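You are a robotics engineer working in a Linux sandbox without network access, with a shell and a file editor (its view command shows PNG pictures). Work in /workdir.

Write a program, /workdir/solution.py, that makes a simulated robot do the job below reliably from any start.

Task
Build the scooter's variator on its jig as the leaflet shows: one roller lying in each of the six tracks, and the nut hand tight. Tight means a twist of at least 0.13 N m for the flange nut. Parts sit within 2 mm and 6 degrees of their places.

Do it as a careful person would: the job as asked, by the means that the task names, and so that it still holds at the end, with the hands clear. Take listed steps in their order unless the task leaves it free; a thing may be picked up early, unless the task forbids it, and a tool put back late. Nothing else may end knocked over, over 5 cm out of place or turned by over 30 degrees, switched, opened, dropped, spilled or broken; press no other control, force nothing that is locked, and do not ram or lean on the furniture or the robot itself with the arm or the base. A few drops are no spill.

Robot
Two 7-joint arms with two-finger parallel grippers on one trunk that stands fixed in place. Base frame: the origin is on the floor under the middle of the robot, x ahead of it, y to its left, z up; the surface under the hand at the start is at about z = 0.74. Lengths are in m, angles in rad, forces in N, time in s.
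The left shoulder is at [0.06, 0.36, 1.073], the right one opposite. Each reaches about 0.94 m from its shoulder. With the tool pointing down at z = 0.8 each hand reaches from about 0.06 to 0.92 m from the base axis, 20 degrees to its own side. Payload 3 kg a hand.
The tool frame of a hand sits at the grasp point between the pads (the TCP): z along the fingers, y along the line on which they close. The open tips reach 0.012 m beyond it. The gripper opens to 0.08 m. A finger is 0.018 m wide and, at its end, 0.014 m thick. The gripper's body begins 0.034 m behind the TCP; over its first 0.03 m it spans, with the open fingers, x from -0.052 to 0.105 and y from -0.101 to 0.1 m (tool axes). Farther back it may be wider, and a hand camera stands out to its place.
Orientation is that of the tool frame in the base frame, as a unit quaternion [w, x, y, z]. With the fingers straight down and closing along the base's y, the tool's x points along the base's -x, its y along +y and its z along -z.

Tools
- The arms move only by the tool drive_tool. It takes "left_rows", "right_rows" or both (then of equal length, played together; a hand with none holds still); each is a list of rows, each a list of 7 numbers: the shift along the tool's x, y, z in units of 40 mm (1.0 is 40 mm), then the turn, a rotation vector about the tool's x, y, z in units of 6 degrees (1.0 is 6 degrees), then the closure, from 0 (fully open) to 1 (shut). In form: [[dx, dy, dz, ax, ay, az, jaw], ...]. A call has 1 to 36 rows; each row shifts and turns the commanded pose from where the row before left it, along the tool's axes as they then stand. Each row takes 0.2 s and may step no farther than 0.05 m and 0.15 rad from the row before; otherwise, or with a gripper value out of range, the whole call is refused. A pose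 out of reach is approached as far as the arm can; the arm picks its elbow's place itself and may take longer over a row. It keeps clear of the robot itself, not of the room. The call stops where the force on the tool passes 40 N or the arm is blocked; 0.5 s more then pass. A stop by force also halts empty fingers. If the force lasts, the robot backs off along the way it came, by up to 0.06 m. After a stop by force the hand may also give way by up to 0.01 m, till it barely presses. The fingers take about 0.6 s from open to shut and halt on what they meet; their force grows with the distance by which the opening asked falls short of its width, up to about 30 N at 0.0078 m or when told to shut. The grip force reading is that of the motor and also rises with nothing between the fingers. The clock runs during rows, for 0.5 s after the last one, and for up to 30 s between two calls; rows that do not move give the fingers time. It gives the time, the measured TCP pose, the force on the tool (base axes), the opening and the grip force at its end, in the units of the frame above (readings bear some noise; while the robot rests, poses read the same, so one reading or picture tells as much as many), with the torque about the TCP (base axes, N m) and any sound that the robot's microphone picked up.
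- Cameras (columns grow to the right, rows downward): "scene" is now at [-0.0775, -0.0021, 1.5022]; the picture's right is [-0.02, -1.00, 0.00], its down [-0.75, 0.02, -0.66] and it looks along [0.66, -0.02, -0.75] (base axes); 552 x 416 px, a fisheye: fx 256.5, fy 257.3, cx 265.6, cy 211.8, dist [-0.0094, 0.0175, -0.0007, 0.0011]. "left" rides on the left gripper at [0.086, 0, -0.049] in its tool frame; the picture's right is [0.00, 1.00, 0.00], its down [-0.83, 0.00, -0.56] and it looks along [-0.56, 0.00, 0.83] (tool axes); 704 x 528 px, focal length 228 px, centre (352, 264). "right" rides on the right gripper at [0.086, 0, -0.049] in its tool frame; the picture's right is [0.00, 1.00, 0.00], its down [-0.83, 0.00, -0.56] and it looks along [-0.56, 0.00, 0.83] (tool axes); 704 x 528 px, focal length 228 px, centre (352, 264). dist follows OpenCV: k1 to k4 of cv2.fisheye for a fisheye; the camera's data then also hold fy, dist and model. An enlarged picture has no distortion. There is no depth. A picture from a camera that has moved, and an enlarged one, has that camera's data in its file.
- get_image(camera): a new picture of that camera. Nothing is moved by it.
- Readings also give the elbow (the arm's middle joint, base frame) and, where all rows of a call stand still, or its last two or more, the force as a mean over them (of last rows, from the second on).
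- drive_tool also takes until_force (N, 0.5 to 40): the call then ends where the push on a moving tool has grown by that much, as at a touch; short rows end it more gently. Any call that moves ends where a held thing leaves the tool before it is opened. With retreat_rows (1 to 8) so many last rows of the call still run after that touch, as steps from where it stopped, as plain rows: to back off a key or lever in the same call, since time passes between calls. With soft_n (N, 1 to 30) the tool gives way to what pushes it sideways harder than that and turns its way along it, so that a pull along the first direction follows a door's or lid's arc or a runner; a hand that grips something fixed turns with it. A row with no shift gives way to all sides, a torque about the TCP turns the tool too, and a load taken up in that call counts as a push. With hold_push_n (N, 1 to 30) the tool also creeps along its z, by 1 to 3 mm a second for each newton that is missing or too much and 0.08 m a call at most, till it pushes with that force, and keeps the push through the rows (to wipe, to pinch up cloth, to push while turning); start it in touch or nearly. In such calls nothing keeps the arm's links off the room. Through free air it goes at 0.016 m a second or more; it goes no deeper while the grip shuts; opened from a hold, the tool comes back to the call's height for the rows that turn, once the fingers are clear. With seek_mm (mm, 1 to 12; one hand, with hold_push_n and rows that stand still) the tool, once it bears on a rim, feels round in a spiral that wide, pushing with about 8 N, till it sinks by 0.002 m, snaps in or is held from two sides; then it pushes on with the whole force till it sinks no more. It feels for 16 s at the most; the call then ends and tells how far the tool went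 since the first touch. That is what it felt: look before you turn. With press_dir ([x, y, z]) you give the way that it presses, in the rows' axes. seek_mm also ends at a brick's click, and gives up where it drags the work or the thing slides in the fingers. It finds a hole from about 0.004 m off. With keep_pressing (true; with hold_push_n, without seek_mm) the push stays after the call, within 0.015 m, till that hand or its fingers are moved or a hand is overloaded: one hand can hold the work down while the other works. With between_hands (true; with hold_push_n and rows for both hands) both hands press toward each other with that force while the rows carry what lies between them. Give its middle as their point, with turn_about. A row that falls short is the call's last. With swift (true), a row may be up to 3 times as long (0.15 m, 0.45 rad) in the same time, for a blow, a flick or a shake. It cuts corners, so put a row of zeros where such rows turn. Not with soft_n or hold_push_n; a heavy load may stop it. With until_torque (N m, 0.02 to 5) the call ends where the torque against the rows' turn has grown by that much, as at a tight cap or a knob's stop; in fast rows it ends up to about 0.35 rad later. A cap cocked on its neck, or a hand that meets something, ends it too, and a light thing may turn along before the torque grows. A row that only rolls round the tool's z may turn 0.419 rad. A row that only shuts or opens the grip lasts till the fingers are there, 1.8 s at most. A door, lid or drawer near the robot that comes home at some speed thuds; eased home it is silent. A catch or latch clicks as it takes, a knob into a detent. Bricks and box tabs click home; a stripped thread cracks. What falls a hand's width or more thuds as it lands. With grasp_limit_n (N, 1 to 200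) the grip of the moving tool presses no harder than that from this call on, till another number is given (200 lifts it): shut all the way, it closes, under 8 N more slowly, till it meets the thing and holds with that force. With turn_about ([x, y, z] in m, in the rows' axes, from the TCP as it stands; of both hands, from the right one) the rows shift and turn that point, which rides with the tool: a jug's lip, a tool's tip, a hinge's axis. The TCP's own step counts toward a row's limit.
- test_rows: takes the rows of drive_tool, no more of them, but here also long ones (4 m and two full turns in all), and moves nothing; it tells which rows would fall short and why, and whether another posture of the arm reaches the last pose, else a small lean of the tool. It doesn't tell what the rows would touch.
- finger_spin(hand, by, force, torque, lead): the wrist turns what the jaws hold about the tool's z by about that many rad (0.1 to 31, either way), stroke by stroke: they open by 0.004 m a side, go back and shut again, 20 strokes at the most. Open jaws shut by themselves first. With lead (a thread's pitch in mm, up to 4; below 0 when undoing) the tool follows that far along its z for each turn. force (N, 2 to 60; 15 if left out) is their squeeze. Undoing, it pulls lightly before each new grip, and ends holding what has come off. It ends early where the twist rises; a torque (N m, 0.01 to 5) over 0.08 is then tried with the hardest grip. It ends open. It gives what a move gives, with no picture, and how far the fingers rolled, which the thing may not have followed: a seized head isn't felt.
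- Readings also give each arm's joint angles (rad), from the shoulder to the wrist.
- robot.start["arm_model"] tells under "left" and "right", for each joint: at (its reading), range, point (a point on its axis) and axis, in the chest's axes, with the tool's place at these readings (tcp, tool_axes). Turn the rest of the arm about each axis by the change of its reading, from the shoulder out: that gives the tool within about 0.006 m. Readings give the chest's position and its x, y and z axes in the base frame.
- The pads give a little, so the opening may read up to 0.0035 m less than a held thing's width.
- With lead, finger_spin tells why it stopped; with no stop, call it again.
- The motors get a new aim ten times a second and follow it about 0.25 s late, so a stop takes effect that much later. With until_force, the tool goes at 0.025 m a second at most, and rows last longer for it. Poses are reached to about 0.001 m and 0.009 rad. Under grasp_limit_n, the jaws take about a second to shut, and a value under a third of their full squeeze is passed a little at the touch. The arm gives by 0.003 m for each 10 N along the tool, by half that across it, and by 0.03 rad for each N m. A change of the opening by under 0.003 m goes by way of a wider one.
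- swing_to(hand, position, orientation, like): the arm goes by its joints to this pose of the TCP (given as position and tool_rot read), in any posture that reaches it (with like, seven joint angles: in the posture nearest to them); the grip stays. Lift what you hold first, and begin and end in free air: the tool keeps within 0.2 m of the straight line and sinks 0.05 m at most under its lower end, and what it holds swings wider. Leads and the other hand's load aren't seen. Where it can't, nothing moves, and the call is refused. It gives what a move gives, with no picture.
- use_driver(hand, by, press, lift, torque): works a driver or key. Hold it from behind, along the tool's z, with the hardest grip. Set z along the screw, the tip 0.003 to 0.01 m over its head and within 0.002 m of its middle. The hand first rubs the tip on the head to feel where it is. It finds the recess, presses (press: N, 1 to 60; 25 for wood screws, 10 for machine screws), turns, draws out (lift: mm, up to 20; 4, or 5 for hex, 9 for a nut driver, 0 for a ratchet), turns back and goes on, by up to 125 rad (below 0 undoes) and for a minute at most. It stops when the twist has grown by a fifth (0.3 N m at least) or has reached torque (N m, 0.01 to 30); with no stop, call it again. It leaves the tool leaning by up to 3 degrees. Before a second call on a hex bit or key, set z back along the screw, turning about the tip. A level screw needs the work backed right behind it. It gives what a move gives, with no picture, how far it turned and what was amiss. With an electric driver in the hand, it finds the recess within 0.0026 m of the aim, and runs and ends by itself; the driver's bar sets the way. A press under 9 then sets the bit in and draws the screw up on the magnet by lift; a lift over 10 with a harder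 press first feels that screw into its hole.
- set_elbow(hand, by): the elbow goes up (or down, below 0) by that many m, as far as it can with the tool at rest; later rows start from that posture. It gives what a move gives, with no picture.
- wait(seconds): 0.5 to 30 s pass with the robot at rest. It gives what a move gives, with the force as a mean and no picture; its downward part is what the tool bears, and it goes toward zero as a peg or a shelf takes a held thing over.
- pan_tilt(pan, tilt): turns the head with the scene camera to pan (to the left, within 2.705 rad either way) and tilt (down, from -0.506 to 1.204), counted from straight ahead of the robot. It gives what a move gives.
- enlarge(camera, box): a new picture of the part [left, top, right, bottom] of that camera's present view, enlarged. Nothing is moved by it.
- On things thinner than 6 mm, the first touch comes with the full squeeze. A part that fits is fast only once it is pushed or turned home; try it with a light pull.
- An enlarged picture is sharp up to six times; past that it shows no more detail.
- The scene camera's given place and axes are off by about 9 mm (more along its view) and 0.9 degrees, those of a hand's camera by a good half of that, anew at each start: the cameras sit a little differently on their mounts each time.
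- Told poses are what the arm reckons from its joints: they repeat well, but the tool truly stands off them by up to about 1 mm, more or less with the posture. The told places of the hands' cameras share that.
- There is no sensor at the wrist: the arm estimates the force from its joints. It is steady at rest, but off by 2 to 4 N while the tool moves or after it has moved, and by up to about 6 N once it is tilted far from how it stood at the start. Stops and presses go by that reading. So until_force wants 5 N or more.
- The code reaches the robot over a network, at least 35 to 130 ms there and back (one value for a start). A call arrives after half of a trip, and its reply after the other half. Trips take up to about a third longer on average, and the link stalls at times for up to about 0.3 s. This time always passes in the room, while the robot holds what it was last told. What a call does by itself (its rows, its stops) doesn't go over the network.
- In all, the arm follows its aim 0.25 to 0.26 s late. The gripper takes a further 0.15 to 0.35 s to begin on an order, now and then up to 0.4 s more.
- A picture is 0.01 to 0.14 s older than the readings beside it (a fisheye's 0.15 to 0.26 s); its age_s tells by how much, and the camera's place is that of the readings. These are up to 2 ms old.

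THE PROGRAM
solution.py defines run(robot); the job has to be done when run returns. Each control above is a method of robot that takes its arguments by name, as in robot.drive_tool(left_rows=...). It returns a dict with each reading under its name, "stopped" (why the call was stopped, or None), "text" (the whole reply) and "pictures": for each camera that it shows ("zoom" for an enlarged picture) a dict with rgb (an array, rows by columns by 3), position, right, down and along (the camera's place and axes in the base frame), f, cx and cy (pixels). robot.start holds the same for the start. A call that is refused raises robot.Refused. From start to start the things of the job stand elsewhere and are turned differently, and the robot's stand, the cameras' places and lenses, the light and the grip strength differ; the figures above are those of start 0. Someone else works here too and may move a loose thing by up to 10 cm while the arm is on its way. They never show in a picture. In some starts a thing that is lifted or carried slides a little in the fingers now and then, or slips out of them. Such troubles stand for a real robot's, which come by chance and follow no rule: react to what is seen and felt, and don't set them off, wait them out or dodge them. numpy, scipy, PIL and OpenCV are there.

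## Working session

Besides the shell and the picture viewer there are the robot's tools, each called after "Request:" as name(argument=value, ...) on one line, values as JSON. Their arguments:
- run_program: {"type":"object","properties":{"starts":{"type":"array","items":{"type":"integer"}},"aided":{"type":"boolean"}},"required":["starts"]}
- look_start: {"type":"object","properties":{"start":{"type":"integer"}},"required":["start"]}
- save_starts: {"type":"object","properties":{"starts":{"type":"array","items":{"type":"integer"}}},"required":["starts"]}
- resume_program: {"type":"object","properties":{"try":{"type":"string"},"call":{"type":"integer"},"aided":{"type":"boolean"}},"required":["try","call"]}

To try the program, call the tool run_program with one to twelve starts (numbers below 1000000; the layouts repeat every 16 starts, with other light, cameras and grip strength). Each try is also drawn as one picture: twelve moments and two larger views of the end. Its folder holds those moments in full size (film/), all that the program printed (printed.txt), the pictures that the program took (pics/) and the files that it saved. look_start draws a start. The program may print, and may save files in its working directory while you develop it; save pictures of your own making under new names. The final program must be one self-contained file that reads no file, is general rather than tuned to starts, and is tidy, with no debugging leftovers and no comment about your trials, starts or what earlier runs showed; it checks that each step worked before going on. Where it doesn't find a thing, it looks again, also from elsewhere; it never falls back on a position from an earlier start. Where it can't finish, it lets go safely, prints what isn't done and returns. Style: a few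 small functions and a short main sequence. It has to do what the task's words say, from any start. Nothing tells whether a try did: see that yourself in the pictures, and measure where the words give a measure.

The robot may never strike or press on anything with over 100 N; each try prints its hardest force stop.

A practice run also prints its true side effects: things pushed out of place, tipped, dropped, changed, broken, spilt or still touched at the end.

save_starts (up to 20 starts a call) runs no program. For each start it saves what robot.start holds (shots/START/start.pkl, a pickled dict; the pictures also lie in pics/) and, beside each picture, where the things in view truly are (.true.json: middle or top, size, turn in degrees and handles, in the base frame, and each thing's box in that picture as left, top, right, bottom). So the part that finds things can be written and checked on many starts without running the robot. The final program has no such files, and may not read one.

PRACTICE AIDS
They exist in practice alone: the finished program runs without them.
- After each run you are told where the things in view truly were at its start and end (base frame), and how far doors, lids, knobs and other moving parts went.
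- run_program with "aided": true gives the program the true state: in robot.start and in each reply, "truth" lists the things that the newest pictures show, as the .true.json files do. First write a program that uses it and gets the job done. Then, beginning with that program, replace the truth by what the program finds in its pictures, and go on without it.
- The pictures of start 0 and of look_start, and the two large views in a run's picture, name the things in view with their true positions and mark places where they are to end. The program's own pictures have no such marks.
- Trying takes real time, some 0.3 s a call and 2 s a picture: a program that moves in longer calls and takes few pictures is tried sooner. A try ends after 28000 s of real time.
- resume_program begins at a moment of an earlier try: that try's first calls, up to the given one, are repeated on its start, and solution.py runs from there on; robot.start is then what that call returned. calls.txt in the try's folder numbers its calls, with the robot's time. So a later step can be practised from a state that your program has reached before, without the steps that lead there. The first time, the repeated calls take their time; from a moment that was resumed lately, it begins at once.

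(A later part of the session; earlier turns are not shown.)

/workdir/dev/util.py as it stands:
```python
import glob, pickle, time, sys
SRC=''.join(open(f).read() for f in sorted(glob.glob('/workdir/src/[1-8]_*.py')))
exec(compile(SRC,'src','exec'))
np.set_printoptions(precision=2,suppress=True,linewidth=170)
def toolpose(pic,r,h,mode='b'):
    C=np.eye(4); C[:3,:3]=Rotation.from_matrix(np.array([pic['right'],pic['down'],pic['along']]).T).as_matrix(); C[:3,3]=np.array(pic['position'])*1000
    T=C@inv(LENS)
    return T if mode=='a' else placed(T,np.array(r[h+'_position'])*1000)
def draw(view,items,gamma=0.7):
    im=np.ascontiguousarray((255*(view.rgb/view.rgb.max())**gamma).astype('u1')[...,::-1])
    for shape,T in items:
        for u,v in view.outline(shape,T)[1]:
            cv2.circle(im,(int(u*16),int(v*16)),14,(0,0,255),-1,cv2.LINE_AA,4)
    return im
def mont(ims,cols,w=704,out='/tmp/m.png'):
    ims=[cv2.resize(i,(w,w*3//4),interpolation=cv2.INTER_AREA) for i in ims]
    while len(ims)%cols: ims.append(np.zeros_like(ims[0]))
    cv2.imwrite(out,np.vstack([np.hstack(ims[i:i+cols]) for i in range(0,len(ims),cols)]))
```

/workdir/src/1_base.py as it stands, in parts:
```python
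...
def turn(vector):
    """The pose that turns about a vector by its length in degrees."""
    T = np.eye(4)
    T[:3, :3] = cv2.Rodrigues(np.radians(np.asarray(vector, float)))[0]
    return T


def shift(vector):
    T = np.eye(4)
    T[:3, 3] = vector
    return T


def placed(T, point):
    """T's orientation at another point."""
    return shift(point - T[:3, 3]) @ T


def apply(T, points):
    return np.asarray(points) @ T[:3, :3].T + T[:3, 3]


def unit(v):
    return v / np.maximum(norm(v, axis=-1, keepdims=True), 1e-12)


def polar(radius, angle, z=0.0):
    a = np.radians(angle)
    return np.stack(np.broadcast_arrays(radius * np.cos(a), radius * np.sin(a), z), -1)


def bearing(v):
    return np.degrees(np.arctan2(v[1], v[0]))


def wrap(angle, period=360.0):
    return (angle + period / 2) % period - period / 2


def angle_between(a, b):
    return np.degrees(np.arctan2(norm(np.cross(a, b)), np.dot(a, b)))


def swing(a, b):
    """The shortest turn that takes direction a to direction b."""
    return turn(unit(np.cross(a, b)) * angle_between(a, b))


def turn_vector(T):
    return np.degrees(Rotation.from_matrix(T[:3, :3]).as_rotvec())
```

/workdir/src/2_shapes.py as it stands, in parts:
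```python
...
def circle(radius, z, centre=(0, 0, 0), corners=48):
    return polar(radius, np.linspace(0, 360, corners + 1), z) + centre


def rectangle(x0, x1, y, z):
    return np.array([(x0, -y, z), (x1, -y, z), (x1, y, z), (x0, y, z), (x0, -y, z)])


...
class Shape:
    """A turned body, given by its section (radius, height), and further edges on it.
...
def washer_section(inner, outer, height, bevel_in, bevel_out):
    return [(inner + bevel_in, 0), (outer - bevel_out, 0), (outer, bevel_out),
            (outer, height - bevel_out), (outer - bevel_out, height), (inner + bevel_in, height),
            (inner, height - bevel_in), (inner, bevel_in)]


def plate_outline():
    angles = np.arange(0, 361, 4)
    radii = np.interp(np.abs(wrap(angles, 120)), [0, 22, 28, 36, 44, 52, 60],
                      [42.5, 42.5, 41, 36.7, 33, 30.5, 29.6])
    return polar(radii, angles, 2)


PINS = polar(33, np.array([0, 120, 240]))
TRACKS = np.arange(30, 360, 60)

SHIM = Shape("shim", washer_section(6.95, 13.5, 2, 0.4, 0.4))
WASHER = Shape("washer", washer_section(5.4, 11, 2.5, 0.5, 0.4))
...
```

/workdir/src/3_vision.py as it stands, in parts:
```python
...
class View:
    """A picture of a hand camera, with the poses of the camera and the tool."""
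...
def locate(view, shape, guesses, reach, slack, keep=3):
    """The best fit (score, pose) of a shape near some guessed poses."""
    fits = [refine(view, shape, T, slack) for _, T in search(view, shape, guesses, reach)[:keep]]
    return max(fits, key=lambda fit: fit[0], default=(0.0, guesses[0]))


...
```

```bash
cd /workdir/src; python3 - <<'E'
s=open('2_shapes.py').read()
a=s.index('SHIM = Shape')
s=s[:a]+'''SHIM = Shape("shim", washer_section(7, 13.5, 2, 0.35, 0.4))
WASHER = Shape("washer", washer_section(5.45, 11, 2.5, 0.4, 0.4))
SLEEVE = Shape("sleeve", washer_section(6.75, 10, 28, 0.75, 0.4))
ROLLER = Shape("roller", washer_section(2.9, 8, 13, 0, 0.75)[:-2], lines=[circle(5.7, 0), circle(5.7, 13)])
BUSH = Shape("bush", [(3.25, 0), (4.8, 0), (4.8, 5.2), (7.85, 5.2), (7.85, 14.6), (7.45, 15),
                      (3.8, 15), (3.25, 14.45)])
NUT = Shape("nut", [(5.3, 0), (11.5, 0), (11.5, 1.6), (9.5, 1.6), (9.5, 14), (5.3, 14)],
            rings=[(5.3, 0), (11.5, 0), (11.5, 1.3), (5.3, 14)], period=60,
            lines=[circle(11, 14, corners=6)] + [polar(11, a, np.array([2, 14])) for a in range(0, 360, 60)])
PLATE = Shape("plate", [(6.85, 0), (29, 0), (29, 2), (12.85, 2), (12.85, 12.3), (7.6, 12.7), (6.85, 11.8)],
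              rings=[(12.85, 2), (12.85, 12.3), (7.6, 12.7), (6.85, 11.8)], period=120, grain=1,
              lines=[plate_outline()] + [circle(5.3, 2, pin) for pin in PINS])
SHEAVE = Shape("sheave", [(10.3, 0), (14, 0), (45, 7.4), (45, 26), (42, 26), (42, 17.8), (13.5, 17.8),
                          (13.5, 25.5), (10.3, 25.5)],
               rings=[(45, 7.4), (45, 26), (41.9, 26), (13.5, 25.5), (10.9, 25.5)], period=120, grain=1,
               lines=[circle(2, 38.6, pin) for pin in PINS]
               + [apply(turn(Z * a), [(15, y, 17.8), (40, y, 17.8)]) for a in TRACKS for y in (-7.15, 7.15)],
               posts=[(pin, 2.9, 24, 38) for pin in PINS])
JIG = Shape("jig", [(0, 36), (45, 36), (45, 39), (6.4, 48.5), (6.4, 88.5), (5, 90), (5, 102.5),
                    (4, 102.5), (4, 104.5), (0, 104.5)],
            rings=[(45, 39), (4, 104.5)], period=360, grain=1.2,
            lines=[rectangle(-70.6, -57.3, 50.1, 14.2), circle(4, 104.5), circle(4, 104.5)]
            + [circle(4.5, 16.2, (x, y, 0)) for x in (-63, 63) for y in (-78.1, 78.1)],
            posts=[(np.zeros(3), 6.4, 50, 88)])


'''
open('2_shapes.py','w').write(s)
E
cat > 4_hand.py <<'E'
# --------------------------------------------------------------------- hands

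DOWN = turn(Y * 180)


def attitude(yaw, tip=0.0, roll=0.0):
    """The tool pointing down, turned by yaw and tipped about its closing line (camera up)."""
    return turn(Z * yaw) @ turn(Y * tip) @ turn(X * roll) @ DOWN


class Hand:
    """One arm with its gripper and camera."""

    def __init__(self, robot, side):
        self.robot, self.side = robot, side
        self.sign = 1 if side == "left" else -1
        self.shoulder = np.array([60, 360 * self.sign, 1073])
        self.reading, self.mount, self.jaw = robot.start, LENS, 0.0

    def read(self, name):
        return self.reading[f"{self.side}_{name}"]

    @property
    def pose(self):
        T = shift(np.array(self.read("position")) * 1000)
        T[:3, :3] = Rotation.from_quat(np.roll(self.read("tool_rot"), -1)).as_matrix()
        return T

    @property
    def gap(self):
        return self.read("width") * 1000

    def posture(self, T):
        """Shoulder to wrist distance, and the three wrist angles, with the elbow up."""
        z = T[:3, 2]
        flange = T[:3, 3] - 207 * z - self.shoulder
        out = unit(flange - z * (flange @ z))
        for _ in range(3):
            wrist = flange - 88 * out
            length = norm(wrist)
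            bend = np.arccos(np.clip((length ** 2 + 392.8 ** 2 - 326.6 ** 2) / (2 * 392.8 * length), -1, 1)) + 0.21
            hinge = unit(np.cross(Z, wrist))
            forearm = (wrist * np.cos(bend) + np.cross(hinge, wrist) * np.sin(bend)) / length
            out = unit(forearm - z * (forearm @ z))
        roll = np.degrees(np.arctan2(T[:3, 1] @ out, -T[:3, 0] @ out)) * -self.sign
        return (length, angle_between(hinge, np.cross(out, z)), angle_between(forearm, z),
                wrap(roll + 45) - 45)

    def split(self, T):
        """An orientation as a lean from straight down and a yaw within the wrist's range."""
        lean = swing(-Z, T[:3, 2])
        yaw = bearing(-(inv(lean) @ T)[:3, 0])
        nominal = bearing(T[:3, 3] - self.shoulder) + self.sign * self.posture(T)[3]
        return turn_vector(lean), nominal + wrap(yaw - nominal)

    def path(self, start, end, step):
        """Poses from start to end, eased at both ends, that keep the wrist in its range."""
        (lean, yaw), (lean_end, yaw_end) = self.split(start), self.split(end)
        way = end[:3, 3] - start[:3, 3]
        count = int(1.4 * max(norm(way) / step, np.hypot(norm(lean_end - lean), yaw_end - yaw) / 8)) + 1
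        parts = np.arange(1, count + 1) / count
        return [shift(start[:3, 3] + way * s) @ turn(lean + (lean_end - lean) * s)
                @ attitude(yaw + (yaw_end - yaw) * s)
                for s in 0.3 * parts + 0.7 * parts ** 2 * (3 - 2 * parts)]

    def play(self, poses, **options):
        """Drives through the poses; gives the reason for a stop, if any."""
        steps = [inv(a) @ b for a, b in zip([self.pose] + poses, poses)]
        rows = [[*(T[:3, 3] / 40).tolist(), *(turn_vector(T) / 6).tolist(), self.jaw] for T in steps]
        for k in range(0, len(rows), 36):
            self.reading = self.robot.drive_tool(**{f"{self.side}_rows": rows[k:k + 36]}, **options)
            if self.reading["stopped"]:
                return self.reading["stopped"]
        return None

    def move(self, *goals, step=45.0, **options):
        ends = (self.pose,) + goals
        return self.play([T for a, b in zip(ends, goals) for T in self.path(a, b, step)], **options)

    def set_gap(self, gap, **options):
        self.jaw = float(np.clip(1 - gap / 80, 0, 1))
        self.play([self.pose], **options)

    def rest(self):
        self.reading = self.robot.wait(seconds=0.5)

    def look(self, point, radius):
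        """An enlarged view of what lies within a radius of a point."""
        q = apply(inv(self.pose @ self.mount), point)
        half = np.array([352, 264]) * np.clip(radius / q[2] * 228 / 264, 1 / 6, 1)
        middle = np.clip(q[:2] / q[2] * 228 + (352, 264), half, (704, 528) - half)
        box = [*(middle - half).tolist(), *(middle + half).tolist()]
        picture = self.robot.enlarge(camera=self.side, box=box)["pictures"]["zoom"]
        lens = np.eye(4)
        lens[:3, :3] = Rotation.from_matrix(np.stack([picture[k] for k in ("right", "down", "along")], 1)).as_matrix()
        return View(picture, placed(lens @ inv(LENS), self.pose[:3, 3]), self.mount, self.gap)


E
cat > /tmp/a.py <<'E'
exec(open('/workdir/dev/util.py').read())
L=pickle.load(open('/workdir/runs/005_start0/geo.pkl','rb'))
class R: start={}
for t,h,p,r in L[0:37:2]:
    H=Hand(R,h); H.reading=r; q=np.degrees(r[h+'_joint angles'])
    print(h,np.array(H.posture(H.pose)),q[[2,3,4,5,6]],H.split(H.pose))
E
python3 /tmp/a.py
```

```text
left [711.67   0.05  75.16  27.6 ] [ 3.32 43.49 -2.92 75.17 28.48] (array([-0.11, -0.11,  0.  ]), np.float64(3.552713678800501e-15))
left [718.75   7.24  93.28  26.68] [ 6.19 30.88  1.49 93.51 28.02] (array([-0.21, 15.52,  0.  ]), np.float64(-0.11563221002225887))
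left [682.67   0.    65.71 -20.03] [ 11.8   63.6  -10.08  66.   -15.81] (array([0., 0., 0.]), np.float64(-49.90230325150695))
left [684.99   0.16  66.85 -66.91] [ 19.82  61.99 -16.67  68.12 -59.87] (array([-0.16,  0.01,  0.  ]), np.float64(-99.90436083729264))
left [607.1   40.91  44.69 -84.27] [ 14.32  90.7  -51.22  49.39 -79.93] (array([ 15.04, -25.84,   0.  ]), np.float64(-150.14480202642892))
left [627.59   0.02  49.68 -22.05] [ 11.69  85.43 -10.89  50.08 -15.99] (array([0.1 , 0.21, 0.  ]), np.float64(-50.05455758476107))
left [504.33   0.33  31.77 -26.86] [  2.98 118.09  -3.21  31.91 -24.92] (array([ 0.16, -0.28,  0.  ]), np.float64(-29.79637450864005))
left [644.43   0.56  72.32   2.42] [ 0.11 79.81  0.52 72.19  2.41] (array([ 0.31, 19.92,  0.  ]), np.float64(0.2326728965460223))
left [467.13   0.08  26.06  17.06] [  5.9  126.28  -6.07  26.13  21.43] (array([0.  , 0.11, 0.  ]), np.float64(-0.34377364576002023))
left [531.69   0.41  33.79  56.38] [ -0.57 111.9    0.97  33.69  55.92] (array([-0.19,  0.18,  0.  ]), np.float64(40.240331585670575))
left [367.33   0.44  14.36  17.81] [  2.58 146.22  -3.09  14.21  20.28] (array([-0.11, -0.  ,  0.  ]), np.float64(0.34377364576003444))
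left [474.29   0.08  26.26 -52.25] [  0.97 124.9   -1.2   26.13 -51.39] (array([ 0.07, -0.15,  0.  ]), np.float64(-39.98578795973975))
right [606.01   0.    51.78  30.28] [ 7.62 92.19 -5.67 51.91 33.58] (array([0., 0., 0.]), np.float64(-1.0658141036401503e-14))
right [583.59  17.09  36.61  42.31] [  0.57  98.61 -17.42  36.73  42.4 ] (array([ -0.19, -20.04,   0.  ]), np.float64(0.23267289654600276))
right [660.54   0.26  63.16  77.65] [-2.69 73.63  1.89 63.08 76.6 ] (array([-0.26, -0.01,  0.  ]), np.float64(-50.158357994366085))
right [ 625.1     0.2    57.2  -117.22] [  31.8    85.6   -23.61   59.99 -104.28] (array([0.06, 0.22, 0.  ]), np.float64(149.87153211276606))
right [413.22   1.17  17.55  33.26] [  8.08 137.11 -12.61  17.88  41.6 ] (array([-0.34, -0.12,  0.  ]), np.float64(0.22918281247557815))
right [393.96   0.18  16.46 -43.16] [ 11.69 140.72 -16.21  17.19 -31.4 ] (array([-0.12,  0.2 ,  0.  ]), np.float64(60.51287432705851))
right [432.96   0.71  26.39   6.17] [-39.59 131.61  33.92  31.4  -16.79] (array([ 0.34, -0.23,  0.  ]), np.float64(-0.22918281247557193))
```

```bash
cd /workdir; cat > dev/devlog.py <<'E'

# ---- dev logging
import pickle, time
_LOG=[]
_look=Hand.look
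def _logged(self,point,radius):
    v=_look(self,point,radius)
    _LOG.append(dict(rgb=cv2.imencode('.png',v.rgb)[1],f=v.focal,cx=v.centre[0]+.5,cy=v.centre[1]+.5,tool=v.tool,mount=self.mount,gap=v.gap,side=self.side,point=np.array(point),time=self.reading['time']))
    v.index=len(_LOG)-1
    return v
Hand.look=_logged
np.set_printoptions(precision=2,suppress=True,linewidth=170)
def _dump(): pickle.dump(_LOG,open('views.pkl','wb'))
E
cat >> dev/util.py <<'E'
def load(run):
    out=[]
    for d in pickle.load(open(glob.glob(f'/workdir/runs/{run}*/views.pkl')[0],'rb')):
        d['rgb']=cv2.imdecode(d['rgb'],1); v=View(d,d['tool'],d['mount'],d['gap']); v.info=d; out.append(v)
    return out
E
python3 - <<'E'
import pickle
M=pickle.load(open('/workdir/dev/mount0.pkl','rb'))
open('/workdir/dev/exp_common.py','w').write('''
MOUNT0=%r
def hands(robot):
    L,R=Hand(robot,'left'),Hand(robot,'right')
    L.mount,R.mount=np.array(MOUNT0['left']),np.array(MOUNT0['right'])
    return L,R
def st(h,tag,goal=None):
    e='' if goal is None else 'err %%s %%s'%%(h.pose[:3,3]-goal[:3,3],turn_vector(h.pose@inv(goal)))
    extra=[l for l in h.reading['text'].split('\\n') if not l.startswith(('time','left','right','chest','head'))]
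    print(tag,'t',h.reading['time'],h.pose[:3,3],e,'gap %%.1f'%%h.gap,'grip',h.read('gripper_force'),'F',h.read('wrist_force'),'M',h.read('wrist_torque'),extra or '')
def upright(p,per,step=8): return [shift(p)@turn(Z*a) for a in np.arange(0,max(per,1),step)]
'''%{k:v.tolist() for k,v in M.items()})
E
cat > dev/e1.py <<'E'
def run(robot):
    try: body(robot)
    finally: _dump()
def body(robot):
    L,R=hands(robot)
    G=shift((560,60,850))@attitude(0)
    L.move(G); st(L,'arrive',G); L.rest(); st(L,'rest',G)
    for i in range(3): L.move(G); st(L,'again',G)
    for i in range(3):
        L.reading=robot.drive_tool(left_rows=[[0.3/40,0,0,0,0,0,0]]); st(L,'x-0.3')
    for i in range(2):
        L.reading=robot.drive_tool(left_rows=[[0,0,0,0,0,0,0]]); st(L,'zero')
    for i in range(3):
        L.reading=robot.drive_tool(left_rows=[[0,-0.3/40,0,0,0,0,0]]*1+[[0]*7]*3); st(L,'y-0.3')
    L.set_gap(20); st(L,'gap20')
    for tip in (0,30):
        L.move(shift((560,60,765))@attitude(0,tip)); st(L,'above')
        L.move(shift((560,60,745))@attitude(0,tip),step=1,until_force=5); st(L,'touch%d'%tip); L.rest(); st(L,'rest')
        L.move(shift((560,60,790))@attitude(0,tip))
    J=shift((714.45,-9.5,739.2))
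    for shape,p,h,w,seat,rel in [(SHIM,(554,353,762),1,27,48.5,75),(SLEEVE,(658,434,740),23,20,50.5,56),(SHEAVE,(656,330,752),23,27,50.5,52)]:
        L.set_gap(60)
        L.move(shift(L.pose[:3,3]*[1,1,0]+[0,0,880])@attitude(0),shift(np.array(p)+[50,0,100])@attitude(0)); L.rest()
        v=L.look(np.array(p)+shape.middle,shape.radius*1.3+10)
        sc,T=locate(v,shape,upright(p,shape.period),8,(5,5,1,.3,.3,10)); print(shape.name,v.index,sc,T[:3,3],bearing(T[:3,0]))
        yaw=0 if shape is not SHEAVE else wrap(bearing(T[:3,0]),60)
        G=shift(T[:3,3]+Z*(h+(6 if shape is SHIM else 8)))@attitude(yaw)
        L.jaw=1-(w+6)/80
        L.move(shift(Z*30)@G); L.move(G,step=10); L.move(G); st(L,'at',G)
        held=inv(L.pose)@T
        L.set_gap(0); st(L,'shut',G)
        L.move(shift(Z*20)@G,step=8); L.move(shift(Z*(900-G[2,3]))@G); L.rest(); st(L,'lifted')
        for rep in range(2):
            v=L.look(apply(L.pose@held,shape.middle),shape.radius*1.3+5)
            sc,T=locate(v,shape,[v.tool@held],4,(2,2,2,3,3,3)); H=inv(v.tool)@T
            print(' held',v.index,round(sc,2),held[:3,3],H[:3,3],turn_vector(H@inv(held)))
            if rep==0:
                goal=J@shift(Z*112)@turn(Z*(wrap(bearing((L.pose@held)[:3,0])-180,120)*0+ (bearing((L.pose@held)[:3,0])-wrap(bearing((L.pose@held)[:3,0])-180,120) if shape is SHEAVE else 0)))
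                L.move(goal@inv(H),step=30); L.rest()
        G=goal@inv(H); L.move(G); st(L,'hover',G); L.move(G); st(L,'hover',G)
        v=L.look(J[:3,3]+Z*100,50)
        G=shift(Z*(rel-112))@G
        L.move(G,step=3,until_force=8); st(L,'down',G)
        L.set_gap(w+5); st(L,'open',G)
        L.move(shift(Z*70)@G,step=15); L.set_gap(80)
        L.move(shift((680,0,880))@attitude(0)); L.rest()
        v=L.look(J[:3,3]+Z*65,55)
        sc,T=locate(v,shape,upright(J[:3,3]+Z*seat,shape.period),4,(.3,.3,3,.3,.3,10)); print(' seated',v.index,sc,T[:3,3]-J[:3,3],bearing(T[:3,0]))
E
cat > dev/mk.sh <<'E'
#!/bin/bash
cd /workdir; cat src/[1-8]_*.py dev/devlog.py dev/exp_common.py "$@" > solution.py; python3 -m py_compile solution.py; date
E
chmod +x dev/mk.sh; dev/mk.sh dev/e1.py
```

```text
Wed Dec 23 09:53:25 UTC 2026
```

Request:
run_program(starts=[0])

```text
start 0: the program ran to its end; ended at 135 s after 97 calls; force stops 0; side effects: none; picture: runs/006_start0/film.png
truly, at the start (base frame, m): dark shim middle [0.554, 0.353, 0.763], turned -86.0 degrees; steel sleeve middle [0.658, 0.434, 0.754], turned 30.0 degrees; sliding sheave middle [0.656, 0.33, 0.771], turned -86.0 degrees; ramp plate middle [0.661, 0.195, 0.77], turned -86.0 degrees; bright washer middle [0.563, 0.224, 0.763], turned -86.0 degrees; roller weight middle [0.511, -0.388, 0.748], turned 154.0 degrees; roller weight middle [0.524, -0.195, 0.748], turned -29.0 degrees; roller weight middle [0.606, -0.306, 0.76], turned 102.0 degrees; roller weight middle [0.739, -0.196, 0.76], turned 149.0 degrees; roller weight middle [0.52, -0.35, 0.748], turned 170.0 degrees; roller weight middle [0.706, -0.304, 0.76], turned 156.0 degrees; guide bush middle [0.564, -0.299,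 0.759], turned 157.0 degrees; guide bush middle [0.671, -0.122, 0.747], turned -77.0 degrees; guide bush middle [0.551, -0.096, 0.747], turned 28.0 degrees; flange nut middle [0.614, 0.061, 0.747], turned -14.0 degrees; roller board middle [0.64, -0.285, 0.749], turned -90.0 degrees
truly, at the end (base frame, m): dark shim middle [0.715, -0.01, 0.788], turned -86.0 degrees; steel sleeve middle [0.715, -0.01, 0.803], turned 29.0 degrees; sliding sheave middle [0.715, -0.01, 0.808], turned -90.0 degrees; ramp plate middle [0.661, 0.195, 0.77], turned -86.0 degrees; bright washer middle [0.563, 0.224, 0.763], turned -86.0 degrees; roller weight middle [0.511, -0.388, 0.748], turned 154.0 degrees; roller weight middle [0.524, -0.195, 0.748], turned -29.0 degrees; roller weight middle [0.606, -0.306, 0.76], turned 102.0 degrees; roller weight middle [0.739, -0.196, 0.76], turned 149.0 degrees; roller weight middle [0.52, -0.35, 0.748], turned 170.0 degrees; roller weight middle [0.706, -0.304, 0.76], turned 156.0 degrees; guide bush middle [0.564, -0.299, 0.759], turned 157.0 degrees; guide bush middle [0.671, -0.122, 0.747], turned -77.0 degrees; guide bush middle [0.551, -0.096, 0.747], turned 28.0 degrees; flange nut middle [0.579, 0.063, 0.747], turned -20.0 degrees; variator jig middle [0.715, -0.01, 0.792], turned -90.0 degrees
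0.0] 
 seated 4 0.48597488890593105 [-1.2   0.16 48.13] 2.0431382672209066
sleeve 5 0.6255023878986171 [657.45 434.16 738.71] 0.6885740338390401
at t 75.3 [657.4 434.3 770.5] err [-0.05  0.14  0.79] [-0.34  0.   -0.46] gap 25.9 grip 0.2 F [-0.8, -0.1, 0.5] M [0.03, -0.03, -0.01] 
shut t 76.3 [657.8 434.4 769.6] err [ 0.35  0.24 -0.11] [-0.34  0.   -0.46] gap 19.2 grip 30.3 F [-1.1, 0.3, 1.3] M [-0.07, -0.12, -0.05] 
lifted t 80.1 [657.7 433.6 900. ]  gap 19.2 grip 30.0 F [-0.2, 0.2, -1.5] M [0.04, 0.04, 0.01] 
 held 6 0.77 [-0.05  0.05 31.79] [-0.32  0.34 30.93] [-0.3  -0.21 -0.05]
 held 7 0.77 [-0.05  0.05 31.79] [-0.37  0.36 30.99] [-0.28 -0.15  0.03]
hover t 87.1 [713.9  -9.5 882.6] err [-0.22 -0.01  0.41] [ 0.09  0.14 -0.03] gap 19.2 grip 29.4 F [-1.0, 0.9, -0.2] M [-0.08, -0.08, -0.07] 
hover t 87.8 [713.9 -10.3 882.6] err [-0.22 -0.81  0.41] [ 0.09  0.14 -0.03] gap 19.2 grip 29.7 F [-0.7, -0.1, 0.6] M [0.04, -0.05, -0.09] 
down t 94.0 [714.5  -9.5 826.7] err [ 0.38 -0.01  0.51] [-0.49 -0.31 -0.14] gap 19.2 grip 29.7 F [3.4, -0.2, 1.7] M [-0.01, -0.07, 0.12] 
open t 95.2 [713.9  -8.9 825.8] err [-0.22  0.59 -0.39] [-0.49 -0.31 -0.14] gap 25.3 grip 0.1 F [-1.6, -1.1, 1.0] M [0.1, -0.26, 0.16] 
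 seated 9 0.44997704122297894 [-2.54 -0.28 50.57] 2.5931654258166112
sheave 10 0.8770826905243732 [655.28 330.17 751.75] 63.860864788220205
at t 109.8 [655.5 330.4 782.5] err [ 0.22  0.23 -0.25] [-0.24  0.22  0.04] gap 32.8 grip 0.1 F [-1.0, 0.0, 0.4] M [0.04, -0.12, 0.1] 
shut t 111.0 [655.4 330.1 782.5] err [ 0.12 -0.07 -0.25] [-0.24  0.22  0.04] gap 26.7 grip 30.1 F [-1.1, -0.8, -0.1] M [0.05, -0.06, 0.07] 
lifted t 114.9 [654.9 329.8 900.5]  gap 26.7 grip 30.3 F [-0.8, 0.5, -2.3] M [-0.01, -0.16, -0.01] 
 held 11 0.8 [ 0.11 -0.09 30.75] [ 0.19  0.15 31.23] [ 0.06  0.17 -0.  ]
 held 12 0.81 [ 0.11 -0.09 30.75] [ 0.23  0.16 31.23] [ 0.04  0.21 -0.01]
hover t 121.0 [714.7  -9.4 882.2] err [ 0.03  0.12 -0.23] [-0.1   0.58 -0.25] gap 26.7 grip 30.2 F [-0.6, 0.1, -1.6] M [-0.02, -0.09, 0.02] 
hover t 121.8 [714.8  -9.3 882.9] err [0.13 0.22 0.47] [-0.1  -0.11  0.32] gap 26.7 grip 29.7 F [-1.1, -0.8, -1.8] M [0.06, -0.11, 0.02] 
down t 128.3 [714.8 -10.1 821.8] err [ 0.13 -0.58 -0.63] [-0.1   0.01  0.32] gap 26.7 grip 29.7 F [-1.2, 0.0, -0.8] M [-0.1, -0.22, 0.11] 
open t 129.5 [714.8 -10.  821.8] err [ 0.13 -0.48 -0.63] [-0.1   0.01  0.32] gap 31.7 grip 0.1 F [0.0, 0.7, 0.4] M [-0.15, -0.11, 0.07] 
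 seated 14 0.71951873870114 [-0.27 -0.53 49.16] 0.3015585254081344
```

```bash
cd /workdir; head -36 runs/006_start0/printed.txt | cut -c1-260; cat > /tmp/a.py <<'E'
exec(open('/workdir/dev/util.py').read())
V=load('006'); mont([draw(V[i],[]) for i in (1,3,4,7,9,12)],3,480)
E
python3 /tmp/a.py
```

```text
arrive t 2.8 [560.1  59.8 850. ] err [ 0.1 -0.2  0. ] [ 0.11  0.11 -0.11] gap 80.0 grip 0.0 F [-1.1, 0.0, -0.3] M [0.03, -0.17, 0.02] 
rest t 3.9 [560.   59.9 850. ] err [ 0.  -0.1  0. ] [0.11 0.11 0.  ] gap 80.0 grip 0.1 F [-1.3, -0.4, -0.1] M [0.09, -0.2, 0.04] 
again t 4.7 [560.1  59.9 850. ] err [ 0.1 -0.1  0. ] [0.11 0.11 0.  ] gap 80.0 grip 0.0 F [-1.3, -0.3, -0.4] M [0.09, -0.18, 0.04] 
again t 5.4 [560.   59.9 850. ] err [ 0.  -0.1  0. ] [0.11 0.11 0.  ] gap 80.0 grip 0.1 F [-1.2, -0.6, -0.2] M [0.12, -0.18, 0.05] 
again t 6.2 [560.   60.1 850.1] err [0.  0.1 0.1] [-0.46 -0.46 -0.  ] gap 80.0 grip 0.1 F [-0.3, -0.5, 0.6] M [0.14, -0.12, 0.03] 
x-0.3 t 7.0 [559.9  60.  850. ]  gap 80.0 grip 0.1 F [-0.1, -0.2, 0.4] M [0.09, -0.1, 0.03] 
x-0.3 t 7.9 [559.9  60.  850. ]  gap 80.0 grip 0.1 F [-0.2, -0.2, 0.7] M [0.09, -0.12, 0.02] 
x-0.3 t 8.7 [559.1  60.  850.1]  gap 80.0 grip 0.1 F [-0.7, 0.2, 0.0] M [0.04, -0.17, 0.03] 
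zero t 9.5 [559.1  60.1 850. ]  gap 80.0 grip 0.1 F [-0.5, 0.2, -0.2] M [0.04, -0.14, 0.03] 
zero t 10.3 [559.1  60.  850. ]  gap 80.0 grip 0.1 F [-0.8, 0.3, 0.0] M [0.03, -0.15, 0.02] 
y-0.3 t 11.7 [559.1  60.1 850. ]  gap 80.0 grip 0.0 F [-0.5, 0.3, 0.1] M [0.04, -0.13, 0.02] 
y-0.3 t 13.1 [559.1  60.1 850. ]  gap 80.0 grip 0.0 F [-0.5, 0.4, 0.5] M [0.02, -0.15, 0.03] 
y-0.3 t 14.5 [559.   59.  850.1]  gap 80.0 grip 0.0 F [-1.0, 0.3, 0.6] M [0.02, -0.17, 0.07] 
gap20 t 16.2 [559.   59.  850.1]  gap 19.8 grip 0.0 F [-0.9, 0.1, 0.6] M [0.04, -0.14, 0.05] 
above t 17.4 [560.5  60.7 764.3]  gap 19.8 grip 0.1 F [-1.0, -0.1, 0.9] M [0.04, -0.12, 0.05] 
touch0 t 21.9 [559.9  60.7 753.1]  gap 19.8 grip 0.1 F [-0.8, -0.1, 0.7] M [-0.09, -0.19, 0.04] ["stopped in row 19 (left hand): the force on the tool changed by as much as was asked; the commanded pose now lies on the row's line, as far along as the tool got"
rest t 22.9 [560.   60.7 753.2]  gap 19.8 grip 0.1 F [-0.7, -0.1, 1.1] M [-0.08, -0.19, 0.03] 
above t 25.7 [560.1  59.4 765.3]  gap 19.8 grip 0.1 F [-1.8, 0.5, 1.6] M [-0.01, -0.28, 0.05] 
touch30 t 29.9 [560.6  59.7 754.2]  gap 19.8 grip 0.1 F [-2.3, -0.8, 2.3] M [0.12, -0.36, 0.02] ["stopped in row 18 (left hand): the force on the tool changed by as much as was asked; the commanded pose now lies on the row's line, as far along as the tool got"
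rest t 31.0 [560.6  59.7 754.2]  gap 19.8 grip 0.1 F [-2.2, -0.9, 2.2] M [0.13, -0.36, 0.02] 
shim 0 0.8252125897784885 [553.26 353.21 761.48] 0.20609154341438696
at t 42.0 [553.8 353.6 769. ] err [0.54 0.39 0.52] [ 0.11  0.   -0.11] gap 33.0 grip 0.1 F [-0.6, -0.1, -0.4] M [0.02, -0.08, 0.03] 
shut t 43.2 [553.8 353.6 769. ] err [0.54 0.39 0.52] [ 0.11  0.   -0.11] gap 25.9 grip 29.9 F [-0.5, -0.1, -0.4] M [0.03, -0.06, 0.03] 
lifted t 47.2 [552.6 353.8 900. ]  gap 25.9 grip 30.3 F [-0.4, 0.6, -0.4] M [-0.08, -0.03, -0.11] 
 held 1 0.81 [ 0.54 -0.41  7.51] [0.23 0.07 7.85] [-1.23  0.1   0.17]
 held 2 0.76 [ 0.54 -0.41  7.51] [0.15 0.09 7.92] [-1.17  0.04  0.01]
hover t 53.8 [714.5  -9.5 858.7] err [-0.1  -0.05 -0.42] [-0.21  0.24 -0.26] gap 25.9 grip 30.4 F [-1.5, -0.2, 0.9] M [0.02, -0.16, -0.05] 
hover t 54.6 [714.6  -9.5 858.8] err [ 0.   -0.05 -0.32] [-0.1   0.25  0.31] gap 25.9 grip 29.6 F [-1.7, 0.0, 1.0] M [-0.01, -0.18, -0.01] 
down t 58.9 [714.9  -9.5 822.7] err [ 0.3  -0.05  0.58] [ 0.24 -0.1  -0.03] gap 25.9 grip 30.0 F [0.3, 0.3, 0.7] M [-0.05, -0.09, 0.03] 
open t 60.1 [715.   -9.5 822.7] err [ 0.4  -0.05  0.58] [ 0.13 -0.1  -0.03] gap 32.0 grip 0.1 F [0.2, 0.3, 0.6] M [-0.07, -0.09, 0.0] 
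 seated 4 0.48597488890593105 [-1.2   0.16 48.13] 2.0431382672209066
sleeve 5 0.6255023878986171 [657.45 434.16 738.71] 0.6885740338390401
at t 75.3 [657.4 434.3 770.5] err [-0.05  0.14  0.79] [-0.34  0.   -0.46] gap 25.9 grip 0.2 F [-0.8, -0.1, 0.5] M [0.03, -0.03, -0.01] 
shut t 76.3 [657.8 434.4 769.6] err [ 0.35  0.24 -0.11] [-0.34  0.   -0.46] gap 19.2 grip 30.3 F [-1.1, 0.3, 1.3] M [-0.07, -0.12, -0.05] 
lifted t 80.1 [657.7 433.6 900. ]  gap 19.2 grip 30.0 F [-0.2, 0.2, -1.5] M [0.04, 0.04, 0.01] 
 held 6 0.77 [-0.05  0.05 31.79] [-0.32  0.34 30.93] [-0.3  -0.21 -0.05]
```

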